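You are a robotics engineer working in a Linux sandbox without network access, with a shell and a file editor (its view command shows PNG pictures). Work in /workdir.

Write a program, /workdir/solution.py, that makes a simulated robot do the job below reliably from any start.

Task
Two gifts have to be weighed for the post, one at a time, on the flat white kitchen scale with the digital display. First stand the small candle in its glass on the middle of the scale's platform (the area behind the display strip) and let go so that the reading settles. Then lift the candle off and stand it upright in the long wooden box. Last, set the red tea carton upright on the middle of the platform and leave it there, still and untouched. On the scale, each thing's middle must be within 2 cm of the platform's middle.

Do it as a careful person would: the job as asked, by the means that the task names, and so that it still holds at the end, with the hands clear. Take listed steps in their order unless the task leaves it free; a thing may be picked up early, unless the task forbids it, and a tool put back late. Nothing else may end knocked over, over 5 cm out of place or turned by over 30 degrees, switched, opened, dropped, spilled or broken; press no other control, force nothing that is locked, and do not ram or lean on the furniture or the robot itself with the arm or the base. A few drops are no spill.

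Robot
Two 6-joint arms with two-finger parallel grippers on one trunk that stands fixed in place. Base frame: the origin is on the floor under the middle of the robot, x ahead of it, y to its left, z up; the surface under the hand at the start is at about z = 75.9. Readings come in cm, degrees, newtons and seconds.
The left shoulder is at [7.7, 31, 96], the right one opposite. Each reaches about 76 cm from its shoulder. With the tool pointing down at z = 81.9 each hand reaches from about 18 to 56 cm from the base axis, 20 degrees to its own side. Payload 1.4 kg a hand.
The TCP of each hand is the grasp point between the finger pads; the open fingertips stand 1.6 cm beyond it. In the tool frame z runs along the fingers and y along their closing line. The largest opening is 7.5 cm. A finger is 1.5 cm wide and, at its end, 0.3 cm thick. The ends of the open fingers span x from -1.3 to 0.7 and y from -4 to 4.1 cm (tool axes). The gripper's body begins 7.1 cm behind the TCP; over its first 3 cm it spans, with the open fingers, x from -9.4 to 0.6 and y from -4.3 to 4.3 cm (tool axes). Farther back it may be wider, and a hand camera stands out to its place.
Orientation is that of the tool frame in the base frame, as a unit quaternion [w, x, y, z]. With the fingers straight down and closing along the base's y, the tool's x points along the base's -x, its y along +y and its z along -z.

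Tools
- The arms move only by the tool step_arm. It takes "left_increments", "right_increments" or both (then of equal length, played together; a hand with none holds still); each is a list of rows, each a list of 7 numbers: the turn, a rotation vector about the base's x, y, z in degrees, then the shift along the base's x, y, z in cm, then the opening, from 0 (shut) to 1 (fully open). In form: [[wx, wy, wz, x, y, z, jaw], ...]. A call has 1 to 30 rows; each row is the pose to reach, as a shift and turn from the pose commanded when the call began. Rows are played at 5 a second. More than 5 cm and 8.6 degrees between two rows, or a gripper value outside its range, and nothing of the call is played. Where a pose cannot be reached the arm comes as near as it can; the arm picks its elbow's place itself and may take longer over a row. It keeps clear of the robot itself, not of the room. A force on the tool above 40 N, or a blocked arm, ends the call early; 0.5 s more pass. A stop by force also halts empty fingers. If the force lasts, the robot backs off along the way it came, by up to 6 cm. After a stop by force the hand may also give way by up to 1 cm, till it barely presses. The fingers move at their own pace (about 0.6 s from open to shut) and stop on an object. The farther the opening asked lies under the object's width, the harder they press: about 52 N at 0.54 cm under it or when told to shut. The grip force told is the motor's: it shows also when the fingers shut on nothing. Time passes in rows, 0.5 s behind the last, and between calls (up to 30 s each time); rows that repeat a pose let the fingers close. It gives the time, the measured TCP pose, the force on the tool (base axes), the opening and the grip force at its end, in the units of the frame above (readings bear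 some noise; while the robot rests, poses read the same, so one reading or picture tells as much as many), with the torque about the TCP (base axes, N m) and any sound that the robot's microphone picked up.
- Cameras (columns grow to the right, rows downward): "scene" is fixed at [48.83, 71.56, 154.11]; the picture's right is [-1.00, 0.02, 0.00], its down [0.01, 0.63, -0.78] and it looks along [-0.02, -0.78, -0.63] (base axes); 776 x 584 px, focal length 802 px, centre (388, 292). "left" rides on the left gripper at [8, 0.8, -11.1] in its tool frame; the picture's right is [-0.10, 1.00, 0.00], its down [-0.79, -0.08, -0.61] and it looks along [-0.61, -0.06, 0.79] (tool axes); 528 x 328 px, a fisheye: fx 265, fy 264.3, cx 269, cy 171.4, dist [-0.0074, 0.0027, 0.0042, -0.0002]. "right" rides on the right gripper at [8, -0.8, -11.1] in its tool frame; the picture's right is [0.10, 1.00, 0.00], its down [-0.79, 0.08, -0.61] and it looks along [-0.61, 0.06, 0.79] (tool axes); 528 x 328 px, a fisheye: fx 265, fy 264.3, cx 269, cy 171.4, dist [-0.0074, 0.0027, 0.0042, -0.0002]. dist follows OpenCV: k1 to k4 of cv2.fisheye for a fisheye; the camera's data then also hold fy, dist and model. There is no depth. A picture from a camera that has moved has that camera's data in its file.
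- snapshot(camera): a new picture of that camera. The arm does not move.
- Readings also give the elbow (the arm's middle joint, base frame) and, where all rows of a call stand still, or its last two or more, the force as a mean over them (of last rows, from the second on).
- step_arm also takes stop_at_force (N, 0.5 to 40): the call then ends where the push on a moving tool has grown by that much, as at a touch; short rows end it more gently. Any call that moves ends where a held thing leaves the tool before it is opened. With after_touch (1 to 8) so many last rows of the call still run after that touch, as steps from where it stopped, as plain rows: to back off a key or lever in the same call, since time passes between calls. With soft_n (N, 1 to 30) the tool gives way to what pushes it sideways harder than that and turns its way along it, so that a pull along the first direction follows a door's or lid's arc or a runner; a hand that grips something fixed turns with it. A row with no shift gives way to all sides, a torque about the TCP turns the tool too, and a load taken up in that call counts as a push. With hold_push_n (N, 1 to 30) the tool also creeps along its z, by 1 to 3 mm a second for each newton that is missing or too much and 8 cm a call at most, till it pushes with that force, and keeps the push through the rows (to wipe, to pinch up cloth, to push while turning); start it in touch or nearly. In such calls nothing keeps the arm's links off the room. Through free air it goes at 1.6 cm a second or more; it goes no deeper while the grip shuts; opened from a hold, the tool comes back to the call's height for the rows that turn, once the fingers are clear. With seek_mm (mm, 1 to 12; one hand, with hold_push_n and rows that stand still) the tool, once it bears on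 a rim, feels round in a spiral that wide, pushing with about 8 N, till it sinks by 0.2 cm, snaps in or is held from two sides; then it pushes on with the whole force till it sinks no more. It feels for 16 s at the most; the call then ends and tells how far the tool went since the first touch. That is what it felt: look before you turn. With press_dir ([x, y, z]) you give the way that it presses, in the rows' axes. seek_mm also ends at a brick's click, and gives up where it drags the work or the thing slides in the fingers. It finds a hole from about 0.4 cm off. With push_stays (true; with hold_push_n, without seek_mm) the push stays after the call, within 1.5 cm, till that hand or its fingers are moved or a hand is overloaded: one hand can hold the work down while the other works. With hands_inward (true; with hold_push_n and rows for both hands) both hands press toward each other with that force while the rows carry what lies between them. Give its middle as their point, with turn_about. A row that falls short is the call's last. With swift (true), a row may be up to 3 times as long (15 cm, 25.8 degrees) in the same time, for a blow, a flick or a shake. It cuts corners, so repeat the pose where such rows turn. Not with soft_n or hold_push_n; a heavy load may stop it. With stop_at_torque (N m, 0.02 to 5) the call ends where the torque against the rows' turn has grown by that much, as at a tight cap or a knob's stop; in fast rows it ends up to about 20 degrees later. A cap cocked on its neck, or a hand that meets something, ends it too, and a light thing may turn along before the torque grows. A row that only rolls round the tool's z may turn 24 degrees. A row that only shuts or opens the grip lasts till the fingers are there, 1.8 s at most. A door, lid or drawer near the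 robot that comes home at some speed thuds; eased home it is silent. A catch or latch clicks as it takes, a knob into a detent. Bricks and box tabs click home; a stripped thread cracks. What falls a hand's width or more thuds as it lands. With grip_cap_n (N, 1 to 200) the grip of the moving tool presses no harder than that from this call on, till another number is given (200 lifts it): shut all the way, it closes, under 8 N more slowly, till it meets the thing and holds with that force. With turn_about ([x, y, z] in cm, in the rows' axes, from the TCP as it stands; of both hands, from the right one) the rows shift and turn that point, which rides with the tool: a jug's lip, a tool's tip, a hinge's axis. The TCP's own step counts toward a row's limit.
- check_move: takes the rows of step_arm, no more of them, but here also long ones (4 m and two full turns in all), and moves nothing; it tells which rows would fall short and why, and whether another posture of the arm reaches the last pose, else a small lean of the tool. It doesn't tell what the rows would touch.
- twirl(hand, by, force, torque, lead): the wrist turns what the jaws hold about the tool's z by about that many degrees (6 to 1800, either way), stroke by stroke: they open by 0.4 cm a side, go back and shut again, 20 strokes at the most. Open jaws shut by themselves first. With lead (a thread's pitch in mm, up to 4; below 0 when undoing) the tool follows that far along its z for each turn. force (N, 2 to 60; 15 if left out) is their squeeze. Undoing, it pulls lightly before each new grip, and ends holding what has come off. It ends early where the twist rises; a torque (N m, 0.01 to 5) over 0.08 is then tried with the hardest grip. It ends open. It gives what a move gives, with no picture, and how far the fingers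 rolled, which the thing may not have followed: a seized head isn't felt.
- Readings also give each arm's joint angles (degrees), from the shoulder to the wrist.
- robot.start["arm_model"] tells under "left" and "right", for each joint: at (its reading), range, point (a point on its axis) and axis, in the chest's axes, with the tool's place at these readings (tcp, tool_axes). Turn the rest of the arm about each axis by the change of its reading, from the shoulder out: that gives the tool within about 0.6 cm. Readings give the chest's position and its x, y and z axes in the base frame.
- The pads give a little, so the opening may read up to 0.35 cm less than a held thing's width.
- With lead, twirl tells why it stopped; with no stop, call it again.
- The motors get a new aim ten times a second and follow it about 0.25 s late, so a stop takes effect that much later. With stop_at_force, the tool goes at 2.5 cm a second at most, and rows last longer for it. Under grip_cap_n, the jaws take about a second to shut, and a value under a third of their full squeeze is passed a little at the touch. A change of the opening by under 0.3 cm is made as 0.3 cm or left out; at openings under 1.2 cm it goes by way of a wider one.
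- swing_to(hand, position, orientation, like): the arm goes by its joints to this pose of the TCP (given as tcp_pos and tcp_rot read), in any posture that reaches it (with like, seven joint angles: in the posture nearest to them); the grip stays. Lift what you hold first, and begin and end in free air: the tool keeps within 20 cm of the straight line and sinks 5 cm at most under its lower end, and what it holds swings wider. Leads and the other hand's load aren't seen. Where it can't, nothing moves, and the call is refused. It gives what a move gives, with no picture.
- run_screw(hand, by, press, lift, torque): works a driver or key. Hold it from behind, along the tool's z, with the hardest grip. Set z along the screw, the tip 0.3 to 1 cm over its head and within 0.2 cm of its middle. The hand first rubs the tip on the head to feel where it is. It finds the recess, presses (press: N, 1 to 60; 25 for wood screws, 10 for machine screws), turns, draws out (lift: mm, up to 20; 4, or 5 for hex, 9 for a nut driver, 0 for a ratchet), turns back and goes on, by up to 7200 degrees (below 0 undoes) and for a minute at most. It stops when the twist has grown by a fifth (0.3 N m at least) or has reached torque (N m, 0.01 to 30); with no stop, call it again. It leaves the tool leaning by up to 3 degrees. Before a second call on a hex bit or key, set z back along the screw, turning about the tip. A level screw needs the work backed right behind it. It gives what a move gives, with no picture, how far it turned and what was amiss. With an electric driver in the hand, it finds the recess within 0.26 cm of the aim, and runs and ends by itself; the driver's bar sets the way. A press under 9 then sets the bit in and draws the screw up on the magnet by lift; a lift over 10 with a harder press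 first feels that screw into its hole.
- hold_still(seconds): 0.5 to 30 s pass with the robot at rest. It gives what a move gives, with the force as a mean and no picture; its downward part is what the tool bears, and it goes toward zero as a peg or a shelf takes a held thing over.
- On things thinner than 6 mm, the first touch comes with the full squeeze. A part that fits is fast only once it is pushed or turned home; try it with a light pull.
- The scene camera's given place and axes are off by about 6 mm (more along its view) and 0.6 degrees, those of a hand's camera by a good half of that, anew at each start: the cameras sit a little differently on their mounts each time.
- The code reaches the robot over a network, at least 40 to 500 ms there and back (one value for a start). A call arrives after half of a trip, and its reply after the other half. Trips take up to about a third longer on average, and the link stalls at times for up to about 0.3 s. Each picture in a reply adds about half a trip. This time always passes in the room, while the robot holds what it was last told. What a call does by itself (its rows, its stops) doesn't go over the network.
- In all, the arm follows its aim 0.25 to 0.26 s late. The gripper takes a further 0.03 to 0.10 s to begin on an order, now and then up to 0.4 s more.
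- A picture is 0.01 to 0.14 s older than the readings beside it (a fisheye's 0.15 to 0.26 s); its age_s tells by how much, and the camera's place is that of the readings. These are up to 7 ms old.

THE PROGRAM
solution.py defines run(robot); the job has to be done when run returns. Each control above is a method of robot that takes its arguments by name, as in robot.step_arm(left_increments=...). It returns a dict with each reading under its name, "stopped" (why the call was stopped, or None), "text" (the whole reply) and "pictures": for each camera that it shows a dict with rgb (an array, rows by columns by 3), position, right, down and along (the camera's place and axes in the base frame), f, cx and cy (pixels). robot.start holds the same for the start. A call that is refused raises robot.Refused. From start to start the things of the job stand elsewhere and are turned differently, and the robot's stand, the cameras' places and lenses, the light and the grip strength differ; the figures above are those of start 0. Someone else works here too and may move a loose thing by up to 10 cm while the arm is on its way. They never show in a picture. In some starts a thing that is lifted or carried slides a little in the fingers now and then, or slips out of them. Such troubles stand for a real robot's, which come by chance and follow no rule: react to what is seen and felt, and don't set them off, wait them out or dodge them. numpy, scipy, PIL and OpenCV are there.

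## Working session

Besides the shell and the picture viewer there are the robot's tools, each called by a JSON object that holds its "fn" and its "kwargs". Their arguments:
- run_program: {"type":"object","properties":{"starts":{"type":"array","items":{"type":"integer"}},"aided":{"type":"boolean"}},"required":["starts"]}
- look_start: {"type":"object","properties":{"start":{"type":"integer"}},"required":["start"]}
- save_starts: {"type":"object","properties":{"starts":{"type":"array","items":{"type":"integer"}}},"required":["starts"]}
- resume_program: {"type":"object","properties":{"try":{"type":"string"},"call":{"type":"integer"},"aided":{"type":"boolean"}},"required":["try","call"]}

Start 0 reads:
time_s: 0.0
left_tcp_pos: [27.16, 44.77, 101.16]
left_tcp_rot: [-0.002, -0.001, 1.0, 0.005]
left_contact_force: [-0.3, -0.7, 0.4]
left_ft_torque: [0.0, -0.02, 0.01]
left_grip_width: 7.49
left_grasp_force: 0.1
left_joint angles: [-29.6, 5.2, 0.0, 92.0, 82.7, 90.6, -29.6]
left_elbow: [9.8, 32.2, 122.31]
right_tcp_pos: [29.78, -15.18, 96.7]
right_tcp_rot: [0.003, -0.002, 1.0, -0.003]
right_contact_force: [-0.2, -0.4, 0.2]
right_ft_torque: [-0.01, -0.01, 0.0]
right_grip_width: 7.49
right_grasp_force: 0.1
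right_joint angles: [27.9, 10.0, 0.0, 96.6, 73.3, 90.4, 27.7]
right_elbow: [11.78, -26.9, 122.0]
chest position: [0.01, 0.0, 96.0]
chest axes: [[1.0, 0.0002, 0.0], [-0.0002, 1.0, 0.0], [0.0, 0.0, 1.0]]
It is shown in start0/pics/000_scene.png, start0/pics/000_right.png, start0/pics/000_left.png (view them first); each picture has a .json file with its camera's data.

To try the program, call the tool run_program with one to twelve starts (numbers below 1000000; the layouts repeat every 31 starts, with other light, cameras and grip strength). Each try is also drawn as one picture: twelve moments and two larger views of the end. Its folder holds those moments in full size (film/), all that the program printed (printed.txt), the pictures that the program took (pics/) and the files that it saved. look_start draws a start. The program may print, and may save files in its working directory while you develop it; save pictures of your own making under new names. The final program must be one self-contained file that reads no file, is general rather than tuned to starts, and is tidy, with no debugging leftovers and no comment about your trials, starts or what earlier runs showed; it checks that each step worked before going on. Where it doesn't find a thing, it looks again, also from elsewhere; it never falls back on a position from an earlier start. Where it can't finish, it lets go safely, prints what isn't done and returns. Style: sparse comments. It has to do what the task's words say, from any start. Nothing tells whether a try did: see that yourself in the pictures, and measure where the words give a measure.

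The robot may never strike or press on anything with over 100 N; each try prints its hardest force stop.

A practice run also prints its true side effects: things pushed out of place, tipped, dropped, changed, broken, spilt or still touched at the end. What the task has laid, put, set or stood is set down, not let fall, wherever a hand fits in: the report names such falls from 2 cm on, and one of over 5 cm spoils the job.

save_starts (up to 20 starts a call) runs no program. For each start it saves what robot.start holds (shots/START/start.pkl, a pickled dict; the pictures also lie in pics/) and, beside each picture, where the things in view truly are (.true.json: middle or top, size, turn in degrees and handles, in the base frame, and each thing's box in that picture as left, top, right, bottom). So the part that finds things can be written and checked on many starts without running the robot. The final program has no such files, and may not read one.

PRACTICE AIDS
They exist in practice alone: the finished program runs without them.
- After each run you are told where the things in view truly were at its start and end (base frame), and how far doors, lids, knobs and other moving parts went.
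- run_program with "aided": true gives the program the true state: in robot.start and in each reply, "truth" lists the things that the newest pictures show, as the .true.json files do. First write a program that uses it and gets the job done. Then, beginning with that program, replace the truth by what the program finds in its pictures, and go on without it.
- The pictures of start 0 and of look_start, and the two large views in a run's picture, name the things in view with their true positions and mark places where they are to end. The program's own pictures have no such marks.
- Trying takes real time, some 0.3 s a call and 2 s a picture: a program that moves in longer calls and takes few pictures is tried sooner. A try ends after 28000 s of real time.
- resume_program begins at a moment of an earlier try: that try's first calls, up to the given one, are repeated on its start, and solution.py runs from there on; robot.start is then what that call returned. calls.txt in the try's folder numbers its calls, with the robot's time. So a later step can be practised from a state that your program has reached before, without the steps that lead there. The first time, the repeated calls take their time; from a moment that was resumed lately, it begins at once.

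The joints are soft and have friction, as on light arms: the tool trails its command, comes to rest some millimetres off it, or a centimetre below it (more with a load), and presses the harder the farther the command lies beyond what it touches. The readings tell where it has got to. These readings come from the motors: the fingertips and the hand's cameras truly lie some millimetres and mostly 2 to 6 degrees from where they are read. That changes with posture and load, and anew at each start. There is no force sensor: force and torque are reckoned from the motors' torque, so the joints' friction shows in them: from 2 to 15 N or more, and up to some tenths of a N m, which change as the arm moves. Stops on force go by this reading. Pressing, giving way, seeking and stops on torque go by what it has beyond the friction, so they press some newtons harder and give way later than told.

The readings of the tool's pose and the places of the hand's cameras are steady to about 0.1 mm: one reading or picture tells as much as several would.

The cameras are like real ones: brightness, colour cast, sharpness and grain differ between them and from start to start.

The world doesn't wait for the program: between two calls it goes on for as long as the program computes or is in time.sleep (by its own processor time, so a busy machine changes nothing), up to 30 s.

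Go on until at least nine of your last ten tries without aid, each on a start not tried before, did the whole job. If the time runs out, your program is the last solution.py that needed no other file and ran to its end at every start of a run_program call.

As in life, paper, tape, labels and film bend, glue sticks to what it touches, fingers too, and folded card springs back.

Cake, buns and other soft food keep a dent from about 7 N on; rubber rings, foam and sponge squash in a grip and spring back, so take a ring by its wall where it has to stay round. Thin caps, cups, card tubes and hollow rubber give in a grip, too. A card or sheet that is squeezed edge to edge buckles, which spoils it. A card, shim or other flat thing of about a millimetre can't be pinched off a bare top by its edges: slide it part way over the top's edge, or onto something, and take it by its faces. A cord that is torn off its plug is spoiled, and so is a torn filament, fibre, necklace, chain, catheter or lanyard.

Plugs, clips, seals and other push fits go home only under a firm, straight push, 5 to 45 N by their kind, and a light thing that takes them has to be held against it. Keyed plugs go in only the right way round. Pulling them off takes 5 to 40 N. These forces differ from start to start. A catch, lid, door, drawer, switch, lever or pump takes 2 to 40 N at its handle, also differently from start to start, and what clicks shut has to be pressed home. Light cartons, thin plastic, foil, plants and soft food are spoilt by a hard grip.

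```bash
cd /workdir; ls -laR . | head -50; cat start0/pics/*.json; nproc; free -g; python3 -c "import cv2, scipy, numpy, sys; print(cv2.__version__, scipy.__version__, numpy.__version__, sys.version)"
```

```text
.:
total 16
drwxr-xr-x  4 agent agent 4096 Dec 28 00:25 .
drwxr-xr-x 22 root  root  4096 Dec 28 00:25 ..
drwxr-xr-x  2 agent agent 4096 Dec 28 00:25 pics
drwxr-xr-x  3 agent agent 4096 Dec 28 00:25 start0

./pics:
total 8
drwxr-xr-x 2 agent agent 4096 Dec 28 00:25 .
drwxr-xr-x 4 agent agent 4096 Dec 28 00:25 ..

./start0:
total 12
drwxr-xr-x 3 agent agent 4096 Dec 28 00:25 .
drwxr-xr-x 4 agent agent 4096 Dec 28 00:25 ..
drwxr-xr-x 2 agent agent 4096 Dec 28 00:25 pics

./start0/pics:
total 1192
drwxr-xr-x 2 agent agent   4096 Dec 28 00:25 .
drwxr-xr-x 3 agent agent   4096 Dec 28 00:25 ..
-rw-r--r-- 1 agent agent    272 Jan  1  1970 000_left.json
-rw-r--r-- 1 agent agent 244383 Jan  1  1970 000_left.png
-rw-r--r-- 1 agent agent    272 Jan  1  1970 000_right.json
-rw-r--r-- 1 agent agent 287198 Jan  1  1970 000_right.png
-rw-r--r-- 1 agent agent    196 Jan  1  1970 000_scene.json
-rw-r--r-- 1 agent agent 660459 Jan  1  1970 000_scene.png
{"position": [19.17, 45.4, 112.37], "right": [0.0976, 0.9952, 0.0106], "down": [0.7892, -0.0839, 0.6083], "along": [0.6063, -0.051, -0.7936], "f": 265.0, "cx": 269.0, "cy": 171.4, "fy": 264.3, "dist": [-0.0074, 0.0027, 0.0042, -0.0002], "model": "fisheye", "age_s": 0.217}{"position": [21.79, -15.91, 107.84], "right": [-0.0996, 0.995, -0.004], "down": [0.7837, 0.081, 0.6158], "along": [0.6131, 0.0581, -0.7879], "f": 265.0, "cx": 269.0, "cy": 171.4, "fy": 264.3, "dist": [-0.0074, 0.0027, 0.0042, -0.0002], "model": "fisheye", "age_s": 0.225}{"position": [48.83, 71.56, 154.11], "right": [-0.9998, 0.0195, 0.0], "down": [0.0122, 0.6261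, -0.7797], "along": [-0.0152, -0.7795, -0.6262], "f": 802.3, "cx": 388.0, "cy": 292.0, "age_s": 0.092}2
               total        used        free      shared  buff/cache   available
Mem:               3           0           3           0           0           3
Swap:              0           0           0
4.12.0 1.16.1 2.3.5 3.13.15 (main, Aug  5 2026, 12:25:43) [GCC 15.3.0]
```

View /workdir/start0/pics/000_scene.png

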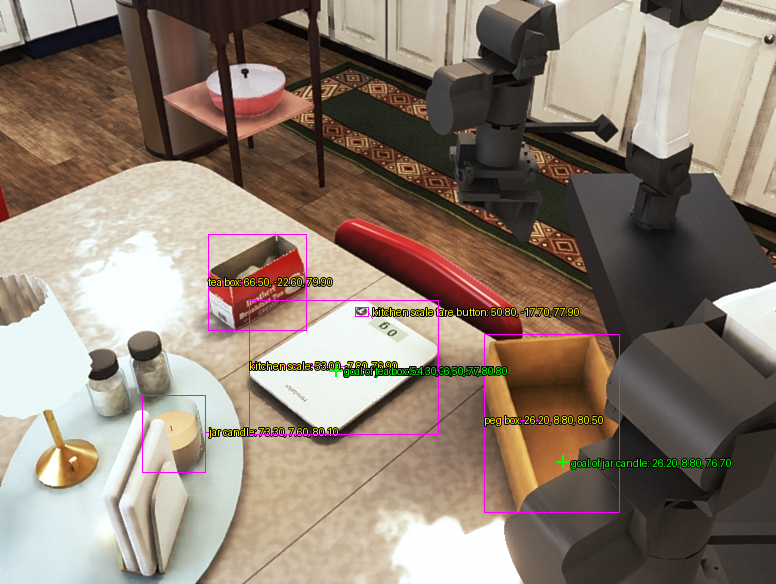

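View /workdir/start0/pics/000_right.png

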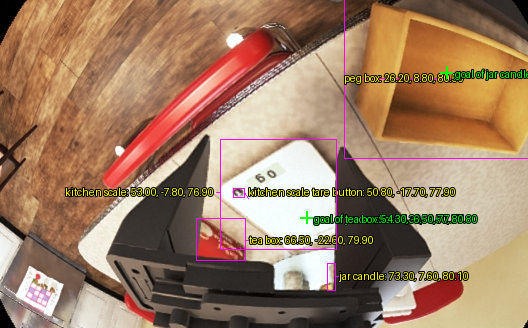

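View /workdir/start0/pics/000_left.png

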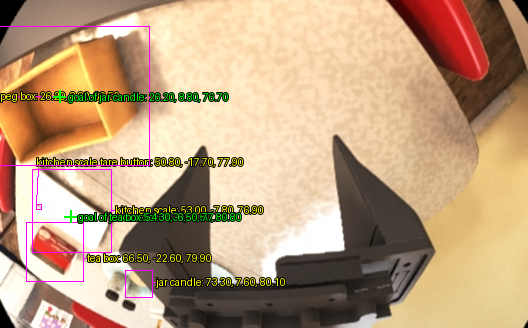

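{"fn": "save_starts", "kwargs": {"starts": [0,1,2,3,4,5,6,7,8,9,10,11,12,13,14,15,16,17,18,19]}}

```text
shots/0: start.pkl, pics/000_scene.true.json, pics/000_right.true.json, pics/000_left.true.json
shots/1: start.pkl, pics/000_scene.true.json, pics/000_right.true.json, pics/000_left.true.json
shots/2: start.pkl, pics/000_scene.true.json, pics/000_right.true.json, pics/000_left.true.json
shots/3: start.pkl, pics/000_scene.true.json, pics/000_right.true.json, pics/000_left.true.json
shots/4: start.pkl, pics/000_scene.true.json, pics/000_right.true.json, pics/000_left.true.json
shots/5: start.pkl, pics/000_scene.true.json, pics/000_right.true.json, pics/000_left.true.json
shots/6: start.pkl, pics/000_scene.true.json, pics/000_right.true.json, pics/000_left.true.json
shots/7: start.pkl, pics/000_scene.true.json, pics/000_right.true.json, pics/000_left.true.json
shots/8: start.pkl, pics/000_scene.true.json, pics/000_right.true.json, pics/000_left.true.json
shots/9: start.pkl, pics/000_scene.true.json, pics/000_right.true.json, pics/000_left.true.json
shots/10: start.pkl, pics/000_scene.true.json, pics/000_right.true.json, pics/000_left.true.json
shots/11: start.pkl, pics/000_scene.true.json, pics/000_right.true.json, pics/000_left.true.json
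shots/12: start.pkl, pics/000_scene.true.json, pics/000_right.true.json, pics/000_left.true.json
shots/13: start.pkl, pics/000_scene.true.json, pics/000_right.true.json, pics/000_left.true.json
shots/14: start.pkl, pics/000_scene.true.json, pics/000_right.true.json, pics/000_left.true.json
shots/15: start.pkl, pics/000_scene.true.json, pics/000_right.true.json, pics/000_left.true.json
shots/16: start.pkl, pics/000_scene.true.json, pics/000_right.true.json, pics/000_left.true.json
shots/17: start.pkl, pics/000_scene.true.json, pics/000_right.true.json, pics/000_left.true.json
shots/18: start.pkl, pics/000_scene.true.json, pics/000_right.true.json, pics/000_left.true.json
shots/19: start.pkl, pics/000_scene.true.json, pics/000_right.true.json, pics/000_left.true.json
```

```bash
cd /workdir; ls -R shots/0; cat shots/0/pics/000_scene.true.json; echo; python3 -c "
import pickle, pprint
d=pickle.load(open('shots/0/start.pkl','rb'))
for k,v in d.items():
    if k=='pictures':
        for c,p in v.items(): print(c,{a:(b if a!='rgb' else b.shape) for a,b in p.items()})
    else: print(k); pprint.pprint(v,width=160)
"
```

```text
shots/0:
pics
start.pkl

shots/0/pics:
000_left.json
000_left.png
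000_left.true.json
000_right.json
000_right.png
000_right.true.json
000_scene.json
000_scene.png
000_scene.true.json
{"time_s": 0.0, "things": [{"name": "jar candle", "centre": [73.3, 7.6, 80.1], "size": [7.0, 7.0, 6.6], "yaw": -135.0, "tilt": 0, "foot_top_z": [76.8, 83.4], "box": [142, 395, 205, 472]}, {"name": "kitchen scale pan", "top": [54.3, -6.5, 77.8], "size": [14.6, 14.0], "yaw": -45.0}, {"name": "peg box", "top": [26.2, 8.8, 76.7], "size": [24.6, 12.6], "yaw": 95.0}, {"name": "tea box", "centre": [66.5, -22.6, 79.9], "size": [14.0, 6.6, 7.8], "yaw": -135.0, "tilt": 0, "foot_top_z": [76.0, 83.8], "box": [208, 234, 306, 330]}, {"name": "kitchen scale tare button", "centre": [50.8, -17.7, 77.9], "handles": [[50.8, -17.7, 78.1]], "moves": "slides", "axis": [0.0, 0.0, -1.0], "now": -0.0, "shut_open": [0.0, 0.2], "box": [355, 307, 368, 316]}, {"name": "peg box", "centre": [26.2, 8.8, 80.5], "size": [26.0, 14.0, 9.0], "yaw": 95.0, "tilt": 0, "foot_top_z": [76.0, 85.0], "box": [484, 334, 619, 512]}, {"name": "kitchen scale", "centre": [53.0, -7.8, 76.9], "size": [17.0, 22.0, 1.8], "yaw": -45.0, "tilt": 0, "foot_top_z": [76.0, 77.8], "box": [249, 300, 438, 434]}]}
stopped
None
text
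('time_s: 0.0\n'
 'left_tcp_pos: [27.16, 44.77, 101.16]\n'
 'left_tcp_rot: [-0.002, -0.001, 1.0, 0.005]\n'
 'left_contact_force: [-0.3, -0.7, 0.4]\n'
 'left_ft_torque: [0.0, -0.02, 0.01]\n'
 'left_grip_width: 7.49\n'
 'left_grasp_force: 0.1\n'
 'left_joint angles: [-29.6, 5.2, 0.0, 92.0, 82.7, 90.6, -29.6]\n'
 'left_elbow: [9.8, 32.2, 122.31]\n'
 'right_tcp_pos: [29.78, -15.18, 96.7]\n'
 'right_tcp_rot: [0.003, -0.002, 1.0, -0.003]\n'
 'right_contact_force: [-0.2, -0.4, 0.2]\n'
 'right_ft_torque: [-0.01, -0.01, 0.0]\n'
 'right_grip_width: 7.49\n'
 'right_grasp_force: 0.1\n'
 'right_joint angles: [27.9, 10.0, 0.0, 96.6, 73.3, 90.4, 27.7]\n'
 'right_elbow: [11.78, -26.9, 122.0]\n'
 'chest position: [0.01, 0.0, 96.0]\n'
 'chest axes: [[1.0, 0.0002, 0.0], [-0.0002, 1.0, 0.0], [0.0, 0.0, 1.0]]')
time_s
0.0
left_tcp_pos
[27.16, 44.77, 101.16]
left_tcp_rot
[-0.002, -0.001, 1.0, 0.005]
left_contact_force
[-0.3, -0.7, 0.4]
left_ft_torque
[0.0, -0.02, 0.01]
left_grip_width
7.49
left_grasp_force
0.1
left_joint angles
[-29.6, 5.2, 0.0, 92.0, 82.7, 90.6, -29.6]
left_elbow
[9.8, 32.2, 122.31]
right_tcp_pos
[29.78, -15.18, 96.7]
right_tcp_rot
[0.003, -0.002, 1.0, -0.003]
right_contact_force
[-0.2, -0.4, 0.2]
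right_ft_torque
[-0.01, -0.01, 0.0]
right_grip_width
7.49
right_grasp_force
0.1
right_joint angles
[27.9, 10.0, 0.0, 96.6, 73.3, 90.4, 27.7]
right_elbow
[11.78, -26.9, 122.0]
chest position
[0.01, 0.0, 96.0]
chest axes
[[1.0, 0.0002, 0.0], [-0.0002, 1.0, 0.0], [0.0, 0.0, 1.0]]
scene {'position': array([ 48.83,  71.56, 154.11]), 'right': array([-0.9998,  0.0195,  0.    ]), 'down': array([ 0.0122,  0.6261, -0.7797]), 'along': array([-0.0152, -0.7795, -0.6262]), 'f': 802.3, 'cx': 388.0, 'cy': 292.0, 'age_s': 0.092, 'rgb': (584, 776, 3)}
right {'position': array([ 21.79, -15.91, 107.84]), 'right': array([-0.0996,  0.995 , -0.004 ]), 'down': array([0.7837, 0.081 , 0.6158]), 'along': array([ 0.6131,  0.0581, -0.7879]), 'f': 265.0, 'cx': 269.0, 'cy': 171.4, 'fy': 264.3, 'dist': array([-0.0074,  0.0027,  0.0042, -0.0002]), 'model': 'fisheye', 'age_s': 0.225, 'rgb': (328, 528, 3)}
left {'position': array([ 19.17,  45.4 , 112.37]), 'right': array([0.0976, 0.9952, 0.0106]), 'down': array([ 0.7892, -0.0839,  0.6083]), 'along': array([ 0.6063, -0.051 , -0.7936]), 'f': 265.0, 'cx': 269.0, 'cy': 171.4, 'fy': 264.3, 'dist': array([-0.0074,  0.0027,  0.0042, -0.0002]), 'model': 'fisheye', 'age_s': 0.217, 'rgb': (328, 528, 3)}
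arm_model
{'left': {'at': [-29.65, 5.24, 0.0, 91.96, 82.7, 90.63, -29.6],
          'axis': [[0.0, 0.0, -1.0],
                   [-0.4947, 0.8691, 0.0],
                   [0.0, 0.0, 0.0],
                   [-0.4947, 0.8691, 0.0],
                   [-0.4947, 0.8691, 0.0],
                   [0.8691, 0.4947, 0.0017],
                   [0.004, -0.0105, 0.9999]],
          'point': [[6.0, 30.0, -4.09],
                    [7.74, 30.99, 0.0],
                    [7.74, 30.99, 0.0],
                    [9.83, 32.18, 26.29],
                    [31.61, 44.58, 29.17],
                    [35.06, 46.54, 21.78],
                    [31.61, 44.62, 18.24]],
          'range': [[-148.0, 173.0], [-88.0, 118.0], [0.0, 0.0], [2.0, 175.0], [-88.0, 88.0], [2.0, 178.0], [-118.0, 118.0]],
          'slides': [False, False, False, False, False, False, False],
          'tcp': [27.16, 44.75, 5.16],
          'tool_axes': [[-1.0, -0.0009, 0.004], [-0.0009, 0.9999, 0.0105], [-0.004, 0.0105, -0.9999]]},
 'right': {'at': [27.92, 10.01, 0.0, 96.56, 73.3, 90.35, 27.75],
           'axis': [[0.0, 0.0, 1.0],
                    [-0.4682, 0.8836, 0.0],
                    [0.0, 0.0, 0.0],
                    [-0.4682, 0.8836, 0.0],
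                    [-0.4682, 0.8836, 0.0],
                    [-0.8836, -0.4682, -0.0022],
                    [0.0048, -0.0044, -1.0]],
           'point': [[6.0, -30.0, -4.09],
                     [7.77, -29.06, 0.0],
                     [7.77, -29.06, 0.0],
                     [11.82, -26.91, 26.0],
                     [34.08, -15.12, 24.76],
                     [37.59, -13.26, 17.37],
                     [34.12, -15.13, 13.83]],
           'range': [[-148.0, 173.0], [-88.0, 118.0], [0.0, 0.0], [2.0, 175.0], [-88.0, 88.0], [2.0, 178.0], [-118.0, 118.0]],
           'slides': [False, False, False, False, False, False, False],
           'tcp': [29.78, -15.2, 0.71],
           'tool_axes': [[-1.0, -0.003, -0.0048], [-0.0029, 1.0, -0.0044], [0.0048, -0.0044, -1.0]]}}
```

{"fn": "save_starts", "kwargs": {"starts": [20,21,22,23,24,25,26,27,28,29,30,31,32,33,34,35,36,37,38,39]}}

```text
shots/20: start.pkl, pics/000_scene.true.json, pics/000_right.true.json, pics/000_left.true.json
shots/21: start.pkl, pics/000_scene.true.json, pics/000_right.true.json, pics/000_left.true.json
shots/22: start.pkl, pics/000_scene.true.json, pics/000_right.true.json, pics/000_left.true.json
shots/23: start.pkl, pics/000_scene.true.json, pics/000_right.true.json, pics/000_left.true.json
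shots/24: start.pkl, pics/000_scene.true.json, pics/000_right.true.json, pics/000_left.true.json
shots/25: start.pkl, pics/000_scene.true.json, pics/000_right.true.json, pics/000_left.true.json
shots/26: start.pkl, pics/000_scene.true.json, pics/000_right.true.json, pics/000_left.true.json
shots/27: start.pkl, pics/000_scene.true.json, pics/000_right.true.json, pics/000_left.true.json
shots/28: start.pkl, pics/000_scene.true.json, pics/000_right.true.json, pics/000_left.true.json
shots/29: start.pkl, pics/000_scene.true.json, pics/000_right.true.json, pics/000_left.true.json
shots/30: start.pkl, pics/000_scene.true.json, pics/000_right.true.json, pics/000_left.true.json
shots/31: start.pkl, pics/000_scene.true.json, pics/000_right.true.json, pics/000_left.true.json
shots/32: start.pkl, pics/000_scene.true.json, pics/000_right.true.json, pics/000_left.true.json
shots/33: start.pkl, pics/000_scene.true.json, pics/000_right.true.json, pics/000_left.true.json
shots/34: start.pkl, pics/000_scene.true.json, pics/000_right.true.json, pics/000_left.true.json
shots/35: start.pkl, pics/000_scene.true.json, pics/000_right.true.json, pics/000_left.true.json
shots/36: start.pkl, pics/000_scene.true.json, pics/000_right.true.json, pics/000_left.true.json
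shots/37: start.pkl, pics/000_scene.true.json, pics/000_right.true.json, pics/000_left.true.json
shots/38: start.pkl, pics/000_scene.true.json, pics/000_right.true.json, pics/000_left.true.json
shots/39: start.pkl, pics/000_scene.true.json, pics/000_right.true.json, pics/000_left.true.json
```

```bash
cd /workdir; cat > /tmp/tab.py <<'E'
import json,pickle,sys,os
import numpy as np
for s in range(40):
    if not os.path.exists(f'shots/{s}'): continue
    th={}
    for c in ['scene','left','right']:
        for t in json.load(open(f'shots/{s}/pics/000_{c}.true.json'))['things']:
            k=t['name']+('_top' if 'top' in t else '')
            th.setdefault(k,t)
    d=pickle.load(open(f'shots/{s}/start.pkl','rb'))
    def f(k):
        t=th.get(k)
        if not t: return 'NONE'
        return str(t.get('centre',t.get('top')))+' '+str(t.get('yaw'))
    print(s,'C',f('jar candle'),'T',f('tea box'),'S',f('kitchen scale pan_top'),'B',f('peg box'),'cam',d['pictures']['scene']['position'],'L',d['left_tcp_pos'],'R',d['right_tcp_pos'], [k for k in th if k not in ('jar candle','tea box','kitchen scale pan_top','peg box','peg box_top','kitchen scale','kitchen scale tare button')])
    print('    ',[th[k]['size'] for k in ('jar candle','tea box','kitchen scale pan_top','peg box','kitchen scale') if k in th])
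E
python3 /tmp/tab.py
```

```text
0 C [73.3, 7.6, 80.1] -135.0 T [66.5, -22.6, 79.9] -135.0 S [54.3, -6.5, 77.8] -45.0 B [26.2, 8.8, 80.5] 95.0 cam [ 48.83  71.56 154.11] L [27.16, 44.77, 101.16] R [29.78, -15.18, 96.7] []
     [[7.0, 7.0, 6.6], [14.0, 6.6, 7.8], [14.6, 14.0], [26.0, 14.0, 9.0], [17.0, 22.0, 1.8]]
1 C [71.2, -16.8, 80.1] 135.0 T [41.0, -9.9, 79.9] 135.0 S [57.1, 2.3, 77.8] -135.0 B [67.6, 29.0, 80.5] -37.0 cam [108.83 -51.67 144.05] L [34.5, 19.05, 94.27] R [26.69, -45.8, 98.04] ['table pepper shaker', 'table salt shaker']
     [[7.0, 7.0, 6.6], [14.0, 6.6, 7.8], [14.6, 14.0], [26.0, 14.0, 9.0], [17.0, 22.0, 1.8]]
2 C [73.3, 7.6, 80.1] -135.0 T [66.5, -22.6, 79.9] -135.0 S [54.3, -6.5, 77.8] -45.0 B [31.1, 2.1, 80.5] -140.0 cam [ 19.    54.61 163.75] L [34.65, 49.82, 94.34] R [39.73, -30.31, 94.24] []
     [[7.0, 7.0, 6.6], [14.0, 6.6, 7.8], [14.6, 14.0], [26.0, 14.0, 9.0], [17.0, 22.0, 1.8]]
3 C [69.8, 11.1, 80.1] -135.0 T [62.9, -19.1, 79.9] -135.0 S [50.8, -3.0, 77.8] -45.0 B [25.0, 8.8, 80.5] -88.0 cam [ 28.58  62.57 160.45] L [26.53, 46.03, 96.84] R [30.72, -13.22, 98.75] []
     [[7.0, 7.0, 6.6], [14.0, 6.6, 7.8], [14.6, 14.0], [26.0, 14.0, 9.0], [17.0, 22.0, 1.8]]
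4 C [76.9, 11.1, 80.1] -135.0 T [70.0, -19.1, 79.9] -135.0 S [57.8, -3.0, 77.8] -45.0 B [31.2, 11.6, 80.5] -29.0 cam [ 38.89  83.16 135.44] L [35.2, 17.78, 94.29] R [39.91, -29.87, 94.32] ['wad of napkins', 'napkin holder']
     [[7.0, 7.0, 6.6], [14.0, 6.6, 7.8], [14.6, 14.0], [26.0, 14.0, 9.0], [17.0, 22.0, 1.8]]
5 C [71.2, -16.8, 80.1] 135.0 T [41.0, -9.9, 79.9] 135.0 S [57.1, 2.3, 77.8] -135.0 B [74.0, 30.3, 80.5] -139.0 cam [114.99 -52.42 148.46] L [36.1, 15.81, 94.27] R [26.79, -45.83, 97.36] ['table pepper shaker', 'table salt shaker']
     [[7.0, 7.0, 6.6], [14.0, 6.6, 7.8], [14.6, 14.0], [26.0, 14.0, 9.0], [17.0, 22.0, 1.8]]
6 C [73.3, 7.6, 80.1] -135.0 T [66.5, -22.6, 79.9] -135.0 S [54.3, -6.5, 77.8] -45.0 B [30.5, 2.1, 80.5] 47.0 cam [ 50.79  66.89 152.75] L [27.62, 44.29, 100.37] R [30.53, -30.17, 100.49] []
     [[7.0, 7.0, 6.6], [14.0, 6.6, 7.8], [14.6, 14.0], [26.0, 14.0, 9.0], [17.0, 22.0, 1.8]]
7 C [69.8, 11.1, 80.1] -135.0 T [62.9, -19.1, 79.9] -135.0 S [52.0, -3.8, 77.8] -45.0 B [32.4, 9.8, 80.5] 109.0 cam [  6.91  88.49 177.19] L [26.67, 45.93, 98.15] R [36.79, -14.77, 94.33] ['table pepper shaker']
     [[7.0, 7.0, 6.6], [14.0, 6.6, 7.8], [14.6, 14.0], [26.0, 14.0, 9.0], [17.0, 22.0, 1.8]]
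8 C [76.9, 11.1, 80.1] -135.0 T [70.0, -19.1, 79.9] -135.0 S [57.8, -3.0, 77.8] -45.0 B [29.8, 12.4, 80.5] 112.0 cam [ 76.18  49.6  163.29] L [26.44, 46.27, 97.54] R [36.78, -14.22, 94.28] []
     [[7.0, 7.0, 6.6], [14.0, 6.6, 7.8], [14.6, 14.0], [26.0, 14.0, 9.0], [17.0, 22.0, 1.8]]
9 C [71.2, -16.8, 80.1] 135.0 T [41.0, -9.9, 79.9] 135.0 S [57.1, 2.3, 77.8] -135.0 B [70.6, 31.7, 80.5] -110.0 cam [ 99.53 -45.09 164.13] L [36.66, 14.86, 94.33] R [26.66, -45.68, 97.36] ['table pepper shaker', 'table salt shaker']
     [[7.0, 7.0, 6.6], [14.0, 6.6, 7.8], [14.6, 14.0], [26.0, 14.0, 9.0], [17.0, 22.0, 1.8]]
10 C [71.2, -16.8, 80.1] 135.0 T [41.0, -9.9, 79.9] 135.0 S [57.1, 2.3, 77.8] -135.0 B NONE cam [116.63 -43.63 148.57] L [25.29, 10.31, 101.21] R [26.6, -46.02, 97.76] []
     [[7.0, 7.0, 6.6], [14.0, 6.6, 7.8], [14.6, 14.0], [17.0, 22.0, 1.8]]
11 C [73.3, 7.6, 80.1] -135.0 T [66.5, -22.6, 79.9] -135.0 S [54.3, -6.5, 77.8] -45.0 B [30.4, 1.8, 80.5] 47.0 cam [ 41.38  68.12 141.14] L [31.23, 12.0, 99.69] R [30.56, -30.05, 99.62] ['wad of napkins']
     [[7.0, 7.0, 6.6], [14.0, 6.6, 7.8], [14.6, 14.0], [26.0, 14.0, 9.0], [17.0, 22.0, 1.8]]
12 C [71.2, -16.8, 80.1] 135.0 T [41.0, -9.9, 79.9] 135.0 S [57.1, 2.3, 77.8] -135.0 B NONE cam [ 99.22  66.46 144.79] L [25.02, 11.13, 101.83] R [36.31, -15.18, 94.29] ['table pepper shaker', 'table salt shaker', 'battery table lamp', 'oval tray']
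     [[7.0, 7.0, 6.6], [14.0, 6.6, 7.8], [14.6, 14.0], [17.0, 22.0, 1.8]]
13 C [73.3, 7.6, 80.1] -135.0 T [66.5, -22.6, 79.9] -135.0 S [54.3, -6.5, 77.8] -45.0 B [32.0, 5.2, 80.5] 134.0 cam [ 51.71  72.42 148.21] L [36.42, 15.46, 94.29] R [32.99, -21.74, 98.54] ['wad of napkins', 'napkin holder']
     [[7.0, 7.0, 6.6], [14.0, 6.6, 7.8], [14.6, 14.0], [26.0, 14.0, 9.0], [17.0, 22.0, 1.8]]
14 C [71.2, -16.8, 80.1] 135.0 T [41.0, -9.9, 79.9] 135.0 S [57.1, 2.3, 77.8] -135.0 B NONE cam [ 17.73 -55.31 167.33] L [31.34, 11.95, 94.3] R [33.67, -51.64, 94.45] ['table salt shaker', 'table pepper shaker']
     [[7.0, 7.0, 6.6], [14.0, 6.6, 7.8], [14.6, 14.0], [17.0, 22.0, 1.8]]
15 C [73.3, 7.6, 80.1] -135.0 T [66.5, -22.6, 79.9] -135.0 S [54.3, -6.5, 77.8] -45.0 B [32.1, 7.4, 80.5] 180.0 cam [ 25.44  96.15 172.8 ] L [36.53, 15.09, 94.29] R [34.0, -20.17, 94.22] ['wad of napkins', 'napkin holder']
     [[7.0, 7.0, 6.6], [14.0, 6.6, 7.8], [14.6, 14.0], [26.0, 14.0, 9.0], [17.0, 22.0, 1.8]]
16 C [71.2, -16.8, 80.1] 135.0 T [41.0, -9.9, 79.9] 135.0 S [57.1, 2.3, 77.8] -135.0 B [72.9, 30.1, 80.5] 62.0 cam [ 92.74  48.07 165.44] L [36.01, 16.5, 94.23] R [26.83, -45.71, 97.33] ['table pepper shaker', 'table salt shaker']
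     [[7.0, 7.0, 6.6], [14.0, 6.6, 7.8], [14.6, 14.0], [26.0, 14.0, 9.0], [17.0, 22.0, 1.8]]
17 C [71.2, -16.8, 80.1] 135.0 T [41.0, -9.9, 79.9] 135.0 S [57.1, 2.3, 77.8] -135.0 B NONE cam [ 75.27  66.93 154.44] L [29.8, 15.0, 100.59] R [26.8, -45.87, 96.74] ['table pepper shaker', 'table salt shaker']
     [[7.0, 7.0, 6.6], [14.0, 6.6, 7.8], [14.6, 14.0], [17.0, 22.0, 1.8]]
18 C [71.2, -16.8, 80.1] 135.0 T [41.0, -9.9, 79.9] 135.0 S [57.1, 2.3, 77.8] -135.0 B [71.1, 31.6, 80.5] -106.0 cam [117.33 -48.76 150.78] L [34.53, 19.62, 94.26] R [33.51, -51.78, 94.38] ['table salt shaker', 'table pepper shaker']
     [[7.0, 7.0, 6.6], [14.0, 6.6, 7.8], [14.6, 14.0], [26.0, 14.0, 9.0], [17.0, 22.0, 1.8]]
19 C [73.3, 7.6, 80.1] -135.0 T [66.5, -22.6, 79.9] -135.0 S [54.3, -6.5, 77.8] -45.0 B [29.8, 1.9, 80.5] -128.0 cam [ 29.24  64.7  144.36] L [31.49, 11.28, 99.03] R [30.57, -30.19, 98.95] ['wad of napkins']
     [[7.0, 7.0, 6.6], [14.0, 6.6, 7.8], [14.6, 14.0], [26.0, 14.0, 9.0], [17.0, 22.0, 1.8]]
20 C [73.3, 7.6, 80.1] -135.0 T [66.5, -22.6, 79.9] -135.0 S [54.3, -6.5, 77.8] -45.0 B [30.0, 10.8, 80.5] 127.0 cam [ 16.19  73.03 188.12] L [30.87, 13.02, 98.65] R [30.58, -30.02, 98.59] ['wad of napkins']
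     [[7.0, 7.0, 6.6], [14.0, 6.6, 7.8], [14.6, 14.0], [26.0, 14.0, 9.0], [17.0, 22.0, 1.8]]
21 C [71.2, -16.8, 80.1] 135.0 T [41.0, -9.9, 79.9] 135.0 S [57.1, 2.3, 77.8] -135.0 B NONE cam [101.62  45.73 159.91] L [28.65, 17.08, 101.44] R [33.36, -51.46, 94.52] ['table salt shaker', 'table pepper shaker', 'battery table lamp']
     [[7.0, 7.0, 6.6], [14.0, 6.6, 7.8], [14.6, 14.0], [17.0, 22.0, 1.8]]
22 C [73.3, 7.6, 80.1] -135.0 T [66.5, -22.6, 79.9] -135.0 S [54.4, -6.6, 77.8] -45.0 B [32.0, 3.2, 80.5] 124.0 cam [ 26.45  70.77 147.79] L [30.54, 13.18, 99.67] R [29.9, -15.03, 102.17] []
     [[7.0, 7.0, 6.6], [14.0, 6.6, 7.8], [14.6, 14.0], [26.0, 14.0, 9.0], [17.0, 22.0, 1.8]]
23 C [73.3, 7.6, 80.1] -135.0 T [66.5, -22.6, 79.9] -135.0 S [54.3, -6.5, 77.8] -45.0 B [27.5, 8.0, 80.5] -72.0 cam [ -4.31 127.42 193.12] L [34.29, 50.37, 94.42] R [39.79, -29.92, 94.38] []
     [[7.0, 7.0, 6.6], [14.0, 6.6, 7.8], [14.6, 14.0], [26.0, 14.0, 9.0], [17.0, 22.0, 1.8]]
24 C [71.2, -16.8, 80.1] 135.0 T [41.0, -9.9, 79.9] 135.0 S [57.1, 2.3, 77.8] -135.0 B NONE cam [ 47.6  -73.35 154.11] L [30.42, 13.97, 101.14] R [26.75, -45.66, 100.0] ['table pepper shaker', 'table salt shaker']
     [[7.0, 7.0, 6.6], [14.0, 6.6, 7.8], [14.6, 14.0], [17.0, 22.0, 1.8]]
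25 C [71.2, -16.8, 80.1] 135.0 T [41.0, -9.9, 79.9] 135.0 S [57.1, 2.3, 77.8] -135.0 B NONE cam [  7.84 -68.73 196.08] L [29.84, 15.36, 97.63] R [26.8, -45.76, 97.38] ['table pepper shaker', 'table salt shaker']
     [[7.0, 7.0, 6.6], [14.0, 6.6, 7.8], [14.6, 14.0], [17.0, 22.0, 1.8]]
26 C [73.3, 14.6, 80.1] -135.0 T [66.5, -15.6, 79.9] -135.0 S [54.3, 0.6, 77.8] -45.0 B [29.8, 12.5, 80.5] -127.0 cam [ 96.44  95.14 161.79] L [35.12, 17.91, 94.3] R [39.67, -29.94, 94.33] ['wad of napkins', 'napkin holder']
     [[7.0, 7.0, 6.6], [14.0, 6.6, 7.8], [14.6, 14.0], [26.0, 14.0, 9.0], [17.0, 22.0, 1.8]]
27 C [71.2, -16.8, 80.1] 135.0 T [41.0, -9.9, 79.9] 135.0 S [57.1, 2.3, 77.8] -135.0 B NONE cam [ 90.94 -44.9  169.85] L [30.84, 13.06, 100.22] R [26.74, -46.03, 96.22] ['table pepper shaker', 'table salt shaker']
     [[7.0, 7.0, 6.6], [14.0, 6.6, 7.8], [14.6, 14.0], [17.0, 22.0, 1.8]]
28 C [69.7, 11.0, 80.1] -135.0 T [62.8, -19.2, 79.9] -135.0 S [50.7, -3.1, 77.8] -45.0 B [20.4, 10.4, 80.5] 156.0 cam [ 20.57  49.93 164.28] L [24.24, 31.03, 87.48] R [24.43, -31.39, 87.55] []
     [[7.0, 7.0, 6.6], [14.0, 6.6, 7.8], [14.6, 14.0], [26.0, 14.0, 9.0], [17.0, 22.0, 1.8]]
29 C [71.2, -16.8, 80.1] 135.0 T [41.0, -9.9, 79.9] 135.0 S [57.1, 2.3, 77.8] -135.0 B [71.2, 26.8, 80.5] 44.0 cam [112.07  -5.68 163.84] L [31.62, 11.24, 94.27] R [35.82, -16.53, 94.28] ['table pepper shaker', 'table salt shaker', 'battery table lamp', 'oval tray', 'table lamp switch']
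     [[7.0, 7.0, 6.6], [14.0, 6.6, 7.8], [14.6, 14.0], [26.0, 14.0, 9.0], [17.0, 22.0, 1.8]]
30 C [73.3, 7.6, 80.1] -135.0 T [66.5, -22.6, 79.9] -135.0 S [54.3, -6.5, 77.8] -45.0 B [30.0, 10.6, 80.5] 128.0 cam [ 67.41  56.6  158.46] L [24.98, 11.12, 101.95] R [39.69, -30.26, 88.4] []
     [[7.0, 7.0, 6.6], [14.0, 6.6, 7.8], [14.6, 14.0], [26.0, 14.0, 9.0], [17.0, 22.0, 1.8]]
31 C [73.3, 7.6, 80.1] -135.0 T [66.5, -22.6, 79.9] -135.0 S [54.3, -6.5, 77.8] -45.0 B [26.2, 8.8, 80.5] 95.0 cam [ 38.39 100.   175.3 ] L [36.78, 14.32, 94.35] R [37.62, -22.87, 94.27] ['wad of napkins', 'napkin holder']
     [[7.0, 7.0, 6.6], [14.0, 6.6, 7.8], [14.6, 14.0], [26.0, 14.0, 9.0], [17.0, 22.0, 1.8]]
32 C [71.2, -16.8, 80.1] 135.0 T [41.0, -9.9, 79.9] 135.0 S [57.1, 2.3, 77.8] -135.0 B [67.6, 29.0, 80.5] -37.0 cam [ 91.04  70.46 185.54] L [34.27, 19.76, 96.93] R [35.85, -16.52, 94.25] ['table pepper shaker', 'table salt shaker', 'battery table lamp', 'oval tray', 'table lamp switch']
     [[7.0, 7.0, 6.6], [14.0, 6.6, 7.8], [14.6, 14.0], [26.0, 14.0, 9.0], [17.0, 22.0, 1.8]]
33 C [73.3, 7.6, 80.1] -135.0 T [66.5, -22.6, 79.9] -135.0 S [54.3, -6.5, 77.8] -45.0 B [31.1, 2.1, 80.5] -140.0 cam [ 69.09  45.33 165.09] L [27.68, 44.28, 100.51] R [30.57, -29.99, 100.68] []
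     [[7.0, 7.0, 6.6], [14.0, 6.6, 7.8], [14.6, 14.0], [26.0, 14.0, 9.0], [17.0, 22.0, 1.8]]
34 C [69.8, 11.1, 80.1] -135.0 T [62.9, -19.1, 79.9] -135.0 S [50.8, -3.0, 77.8] -45.0 B [25.0, 8.8, 80.5] -88.0 cam [ 31.46 110.15 162.79] L [32.95, 51.91, 94.28] R [36.04, -16.34, 94.28] ['table pepper shaker']
     [[7.0, 7.0, 6.6], [14.0, 6.6, 7.8], [14.6, 14.0], [26.0, 14.0, 9.0], [17.0, 22.0, 1.8]]
35 C [76.9, 11.1, 80.1] -135.0 T [70.0, -19.1, 79.9] -135.0 S [57.8, -3.0, 77.8] -45.0 B [31.2, 11.6, 80.5] -29.0 cam [ 23.67  67.67 147.61] L [30.4, 13.56, 100.79] R [30.67, -29.99, 100.81] []
     [[7.0, 7.0, 6.6], [14.0, 6.6, 7.8], [14.6, 14.0], [26.0, 14.0, 9.0], [17.0, 22.0, 1.8]]
36 C [71.2, -16.8, 80.1] 135.0 T [41.0, -9.9, 79.9] 135.0 S [57.1, 2.3, 77.8] -135.0 B [74.0, 30.3, 80.5] -139.0 cam [106.05  41.77 161.12] L [34.92, 18.62, 94.28] R [35.87, -16.39, 94.27] ['table pepper shaker', 'table salt shaker', 'battery table lamp', 'oval tray', 'table lamp switch']
     [[7.0, 7.0, 6.6], [14.0, 6.6, 7.8], [14.6, 14.0], [26.0, 14.0, 9.0], [17.0, 22.0, 1.8]]
37 C [73.3, 7.6, 80.1] -135.0 T [66.5, -22.6, 79.9] -135.0 S [54.3, -6.5, 77.8] -45.0 B [30.5, 2.1, 80.5] 47.0 cam [ 41.11  64.66 151.03] L [36.3, 15.31, 94.3] R [39.7, -30.16, 94.26] ['wad of napkins', 'napkin holder']
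     [[7.0, 7.0, 6.6], [14.0, 6.6, 7.8], [14.6, 14.0], [26.0, 14.0, 9.0], [17.0, 22.0, 1.8]]
38 C [69.8, 11.1, 80.1] -135.0 T [62.9, -19.1, 79.9] -135.0 S [52.0, -3.8, 77.8] -45.0 B [32.4, 9.8, 80.5] 109.0 cam [  3.26  72.36 188.65] L [29.85, 14.59, 100.5] R [29.59, -15.77, 99.71] ['wad of napkins']
     [[7.0, 7.0, 6.6], [14.0, 6.6, 7.8], [14.6, 14.0], [26.0, 14.0, 9.0], [17.0, 22.0, 1.8]]
39 C [76.9, 11.1, 80.1] -135.0 T [70.0, -19.1, 79.9] -135.0 S [57.8, -3.0, 77.8] -45.0 B [29.8, 12.4, 80.5] 112.0 cam [ 33.21  97.11 176.48] L [38.06, 17.24, 94.22] R [35.8, -16.53, 94.26] ['wad of napkins', 'napkin holder']
     [[7.0, 7.0, 6.6], [14.0, 6.6, 7.8], [14.6, 14.0], [26.0, 14.0, 9.0], [17.0, 22.0, 1.8]]
```

```bash
cd /workdir; mkdir -p /tmp/v; cat > /tmp/mont.py <<'E'
import sys,cv2,numpy as np
def mont(files,out,cols,scale=1.0,labels=None):
    ims=[]
    for i,f in enumerate(files):
        im=cv2.imread(f) if isinstance(f,str) else f
        im=cv2.resize(im,None,fx=scale,fy=scale,interpolation=cv2.INTER_AREA if scale<1 else cv2.INTER_CUBIC)
        if labels: cv2.putText(im,str(labels[i]),(4,18),0,0.6,(0,255,255),2)
        ims.append(im)
    h=max(i.shape[0] for i in ims); w=max(i.shape[1] for i in ims)
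    rows=(len(ims)+cols-1)//cols
    M=np.zeros((rows*h,cols*w,3),np.uint8)
    for i,im in enumerate(ims): M[i//cols*h:i//cols*h+im.shape[0],i%cols*w:i%cols*w+im.shape[1]]=im
    cv2.imwrite(out,M)
E
cp /tmp/mont.py /workdir/mont.py
python3 -c "
from mont import mont
for k in range(4):
    S=list(range(1+k*6,7+k*6))
    mont([f'shots/{s}/pics/000_scene.png' for s in S],f'/tmp/v/m{k}.png',3,0.85,S)
"
```

```text
(no output)
```

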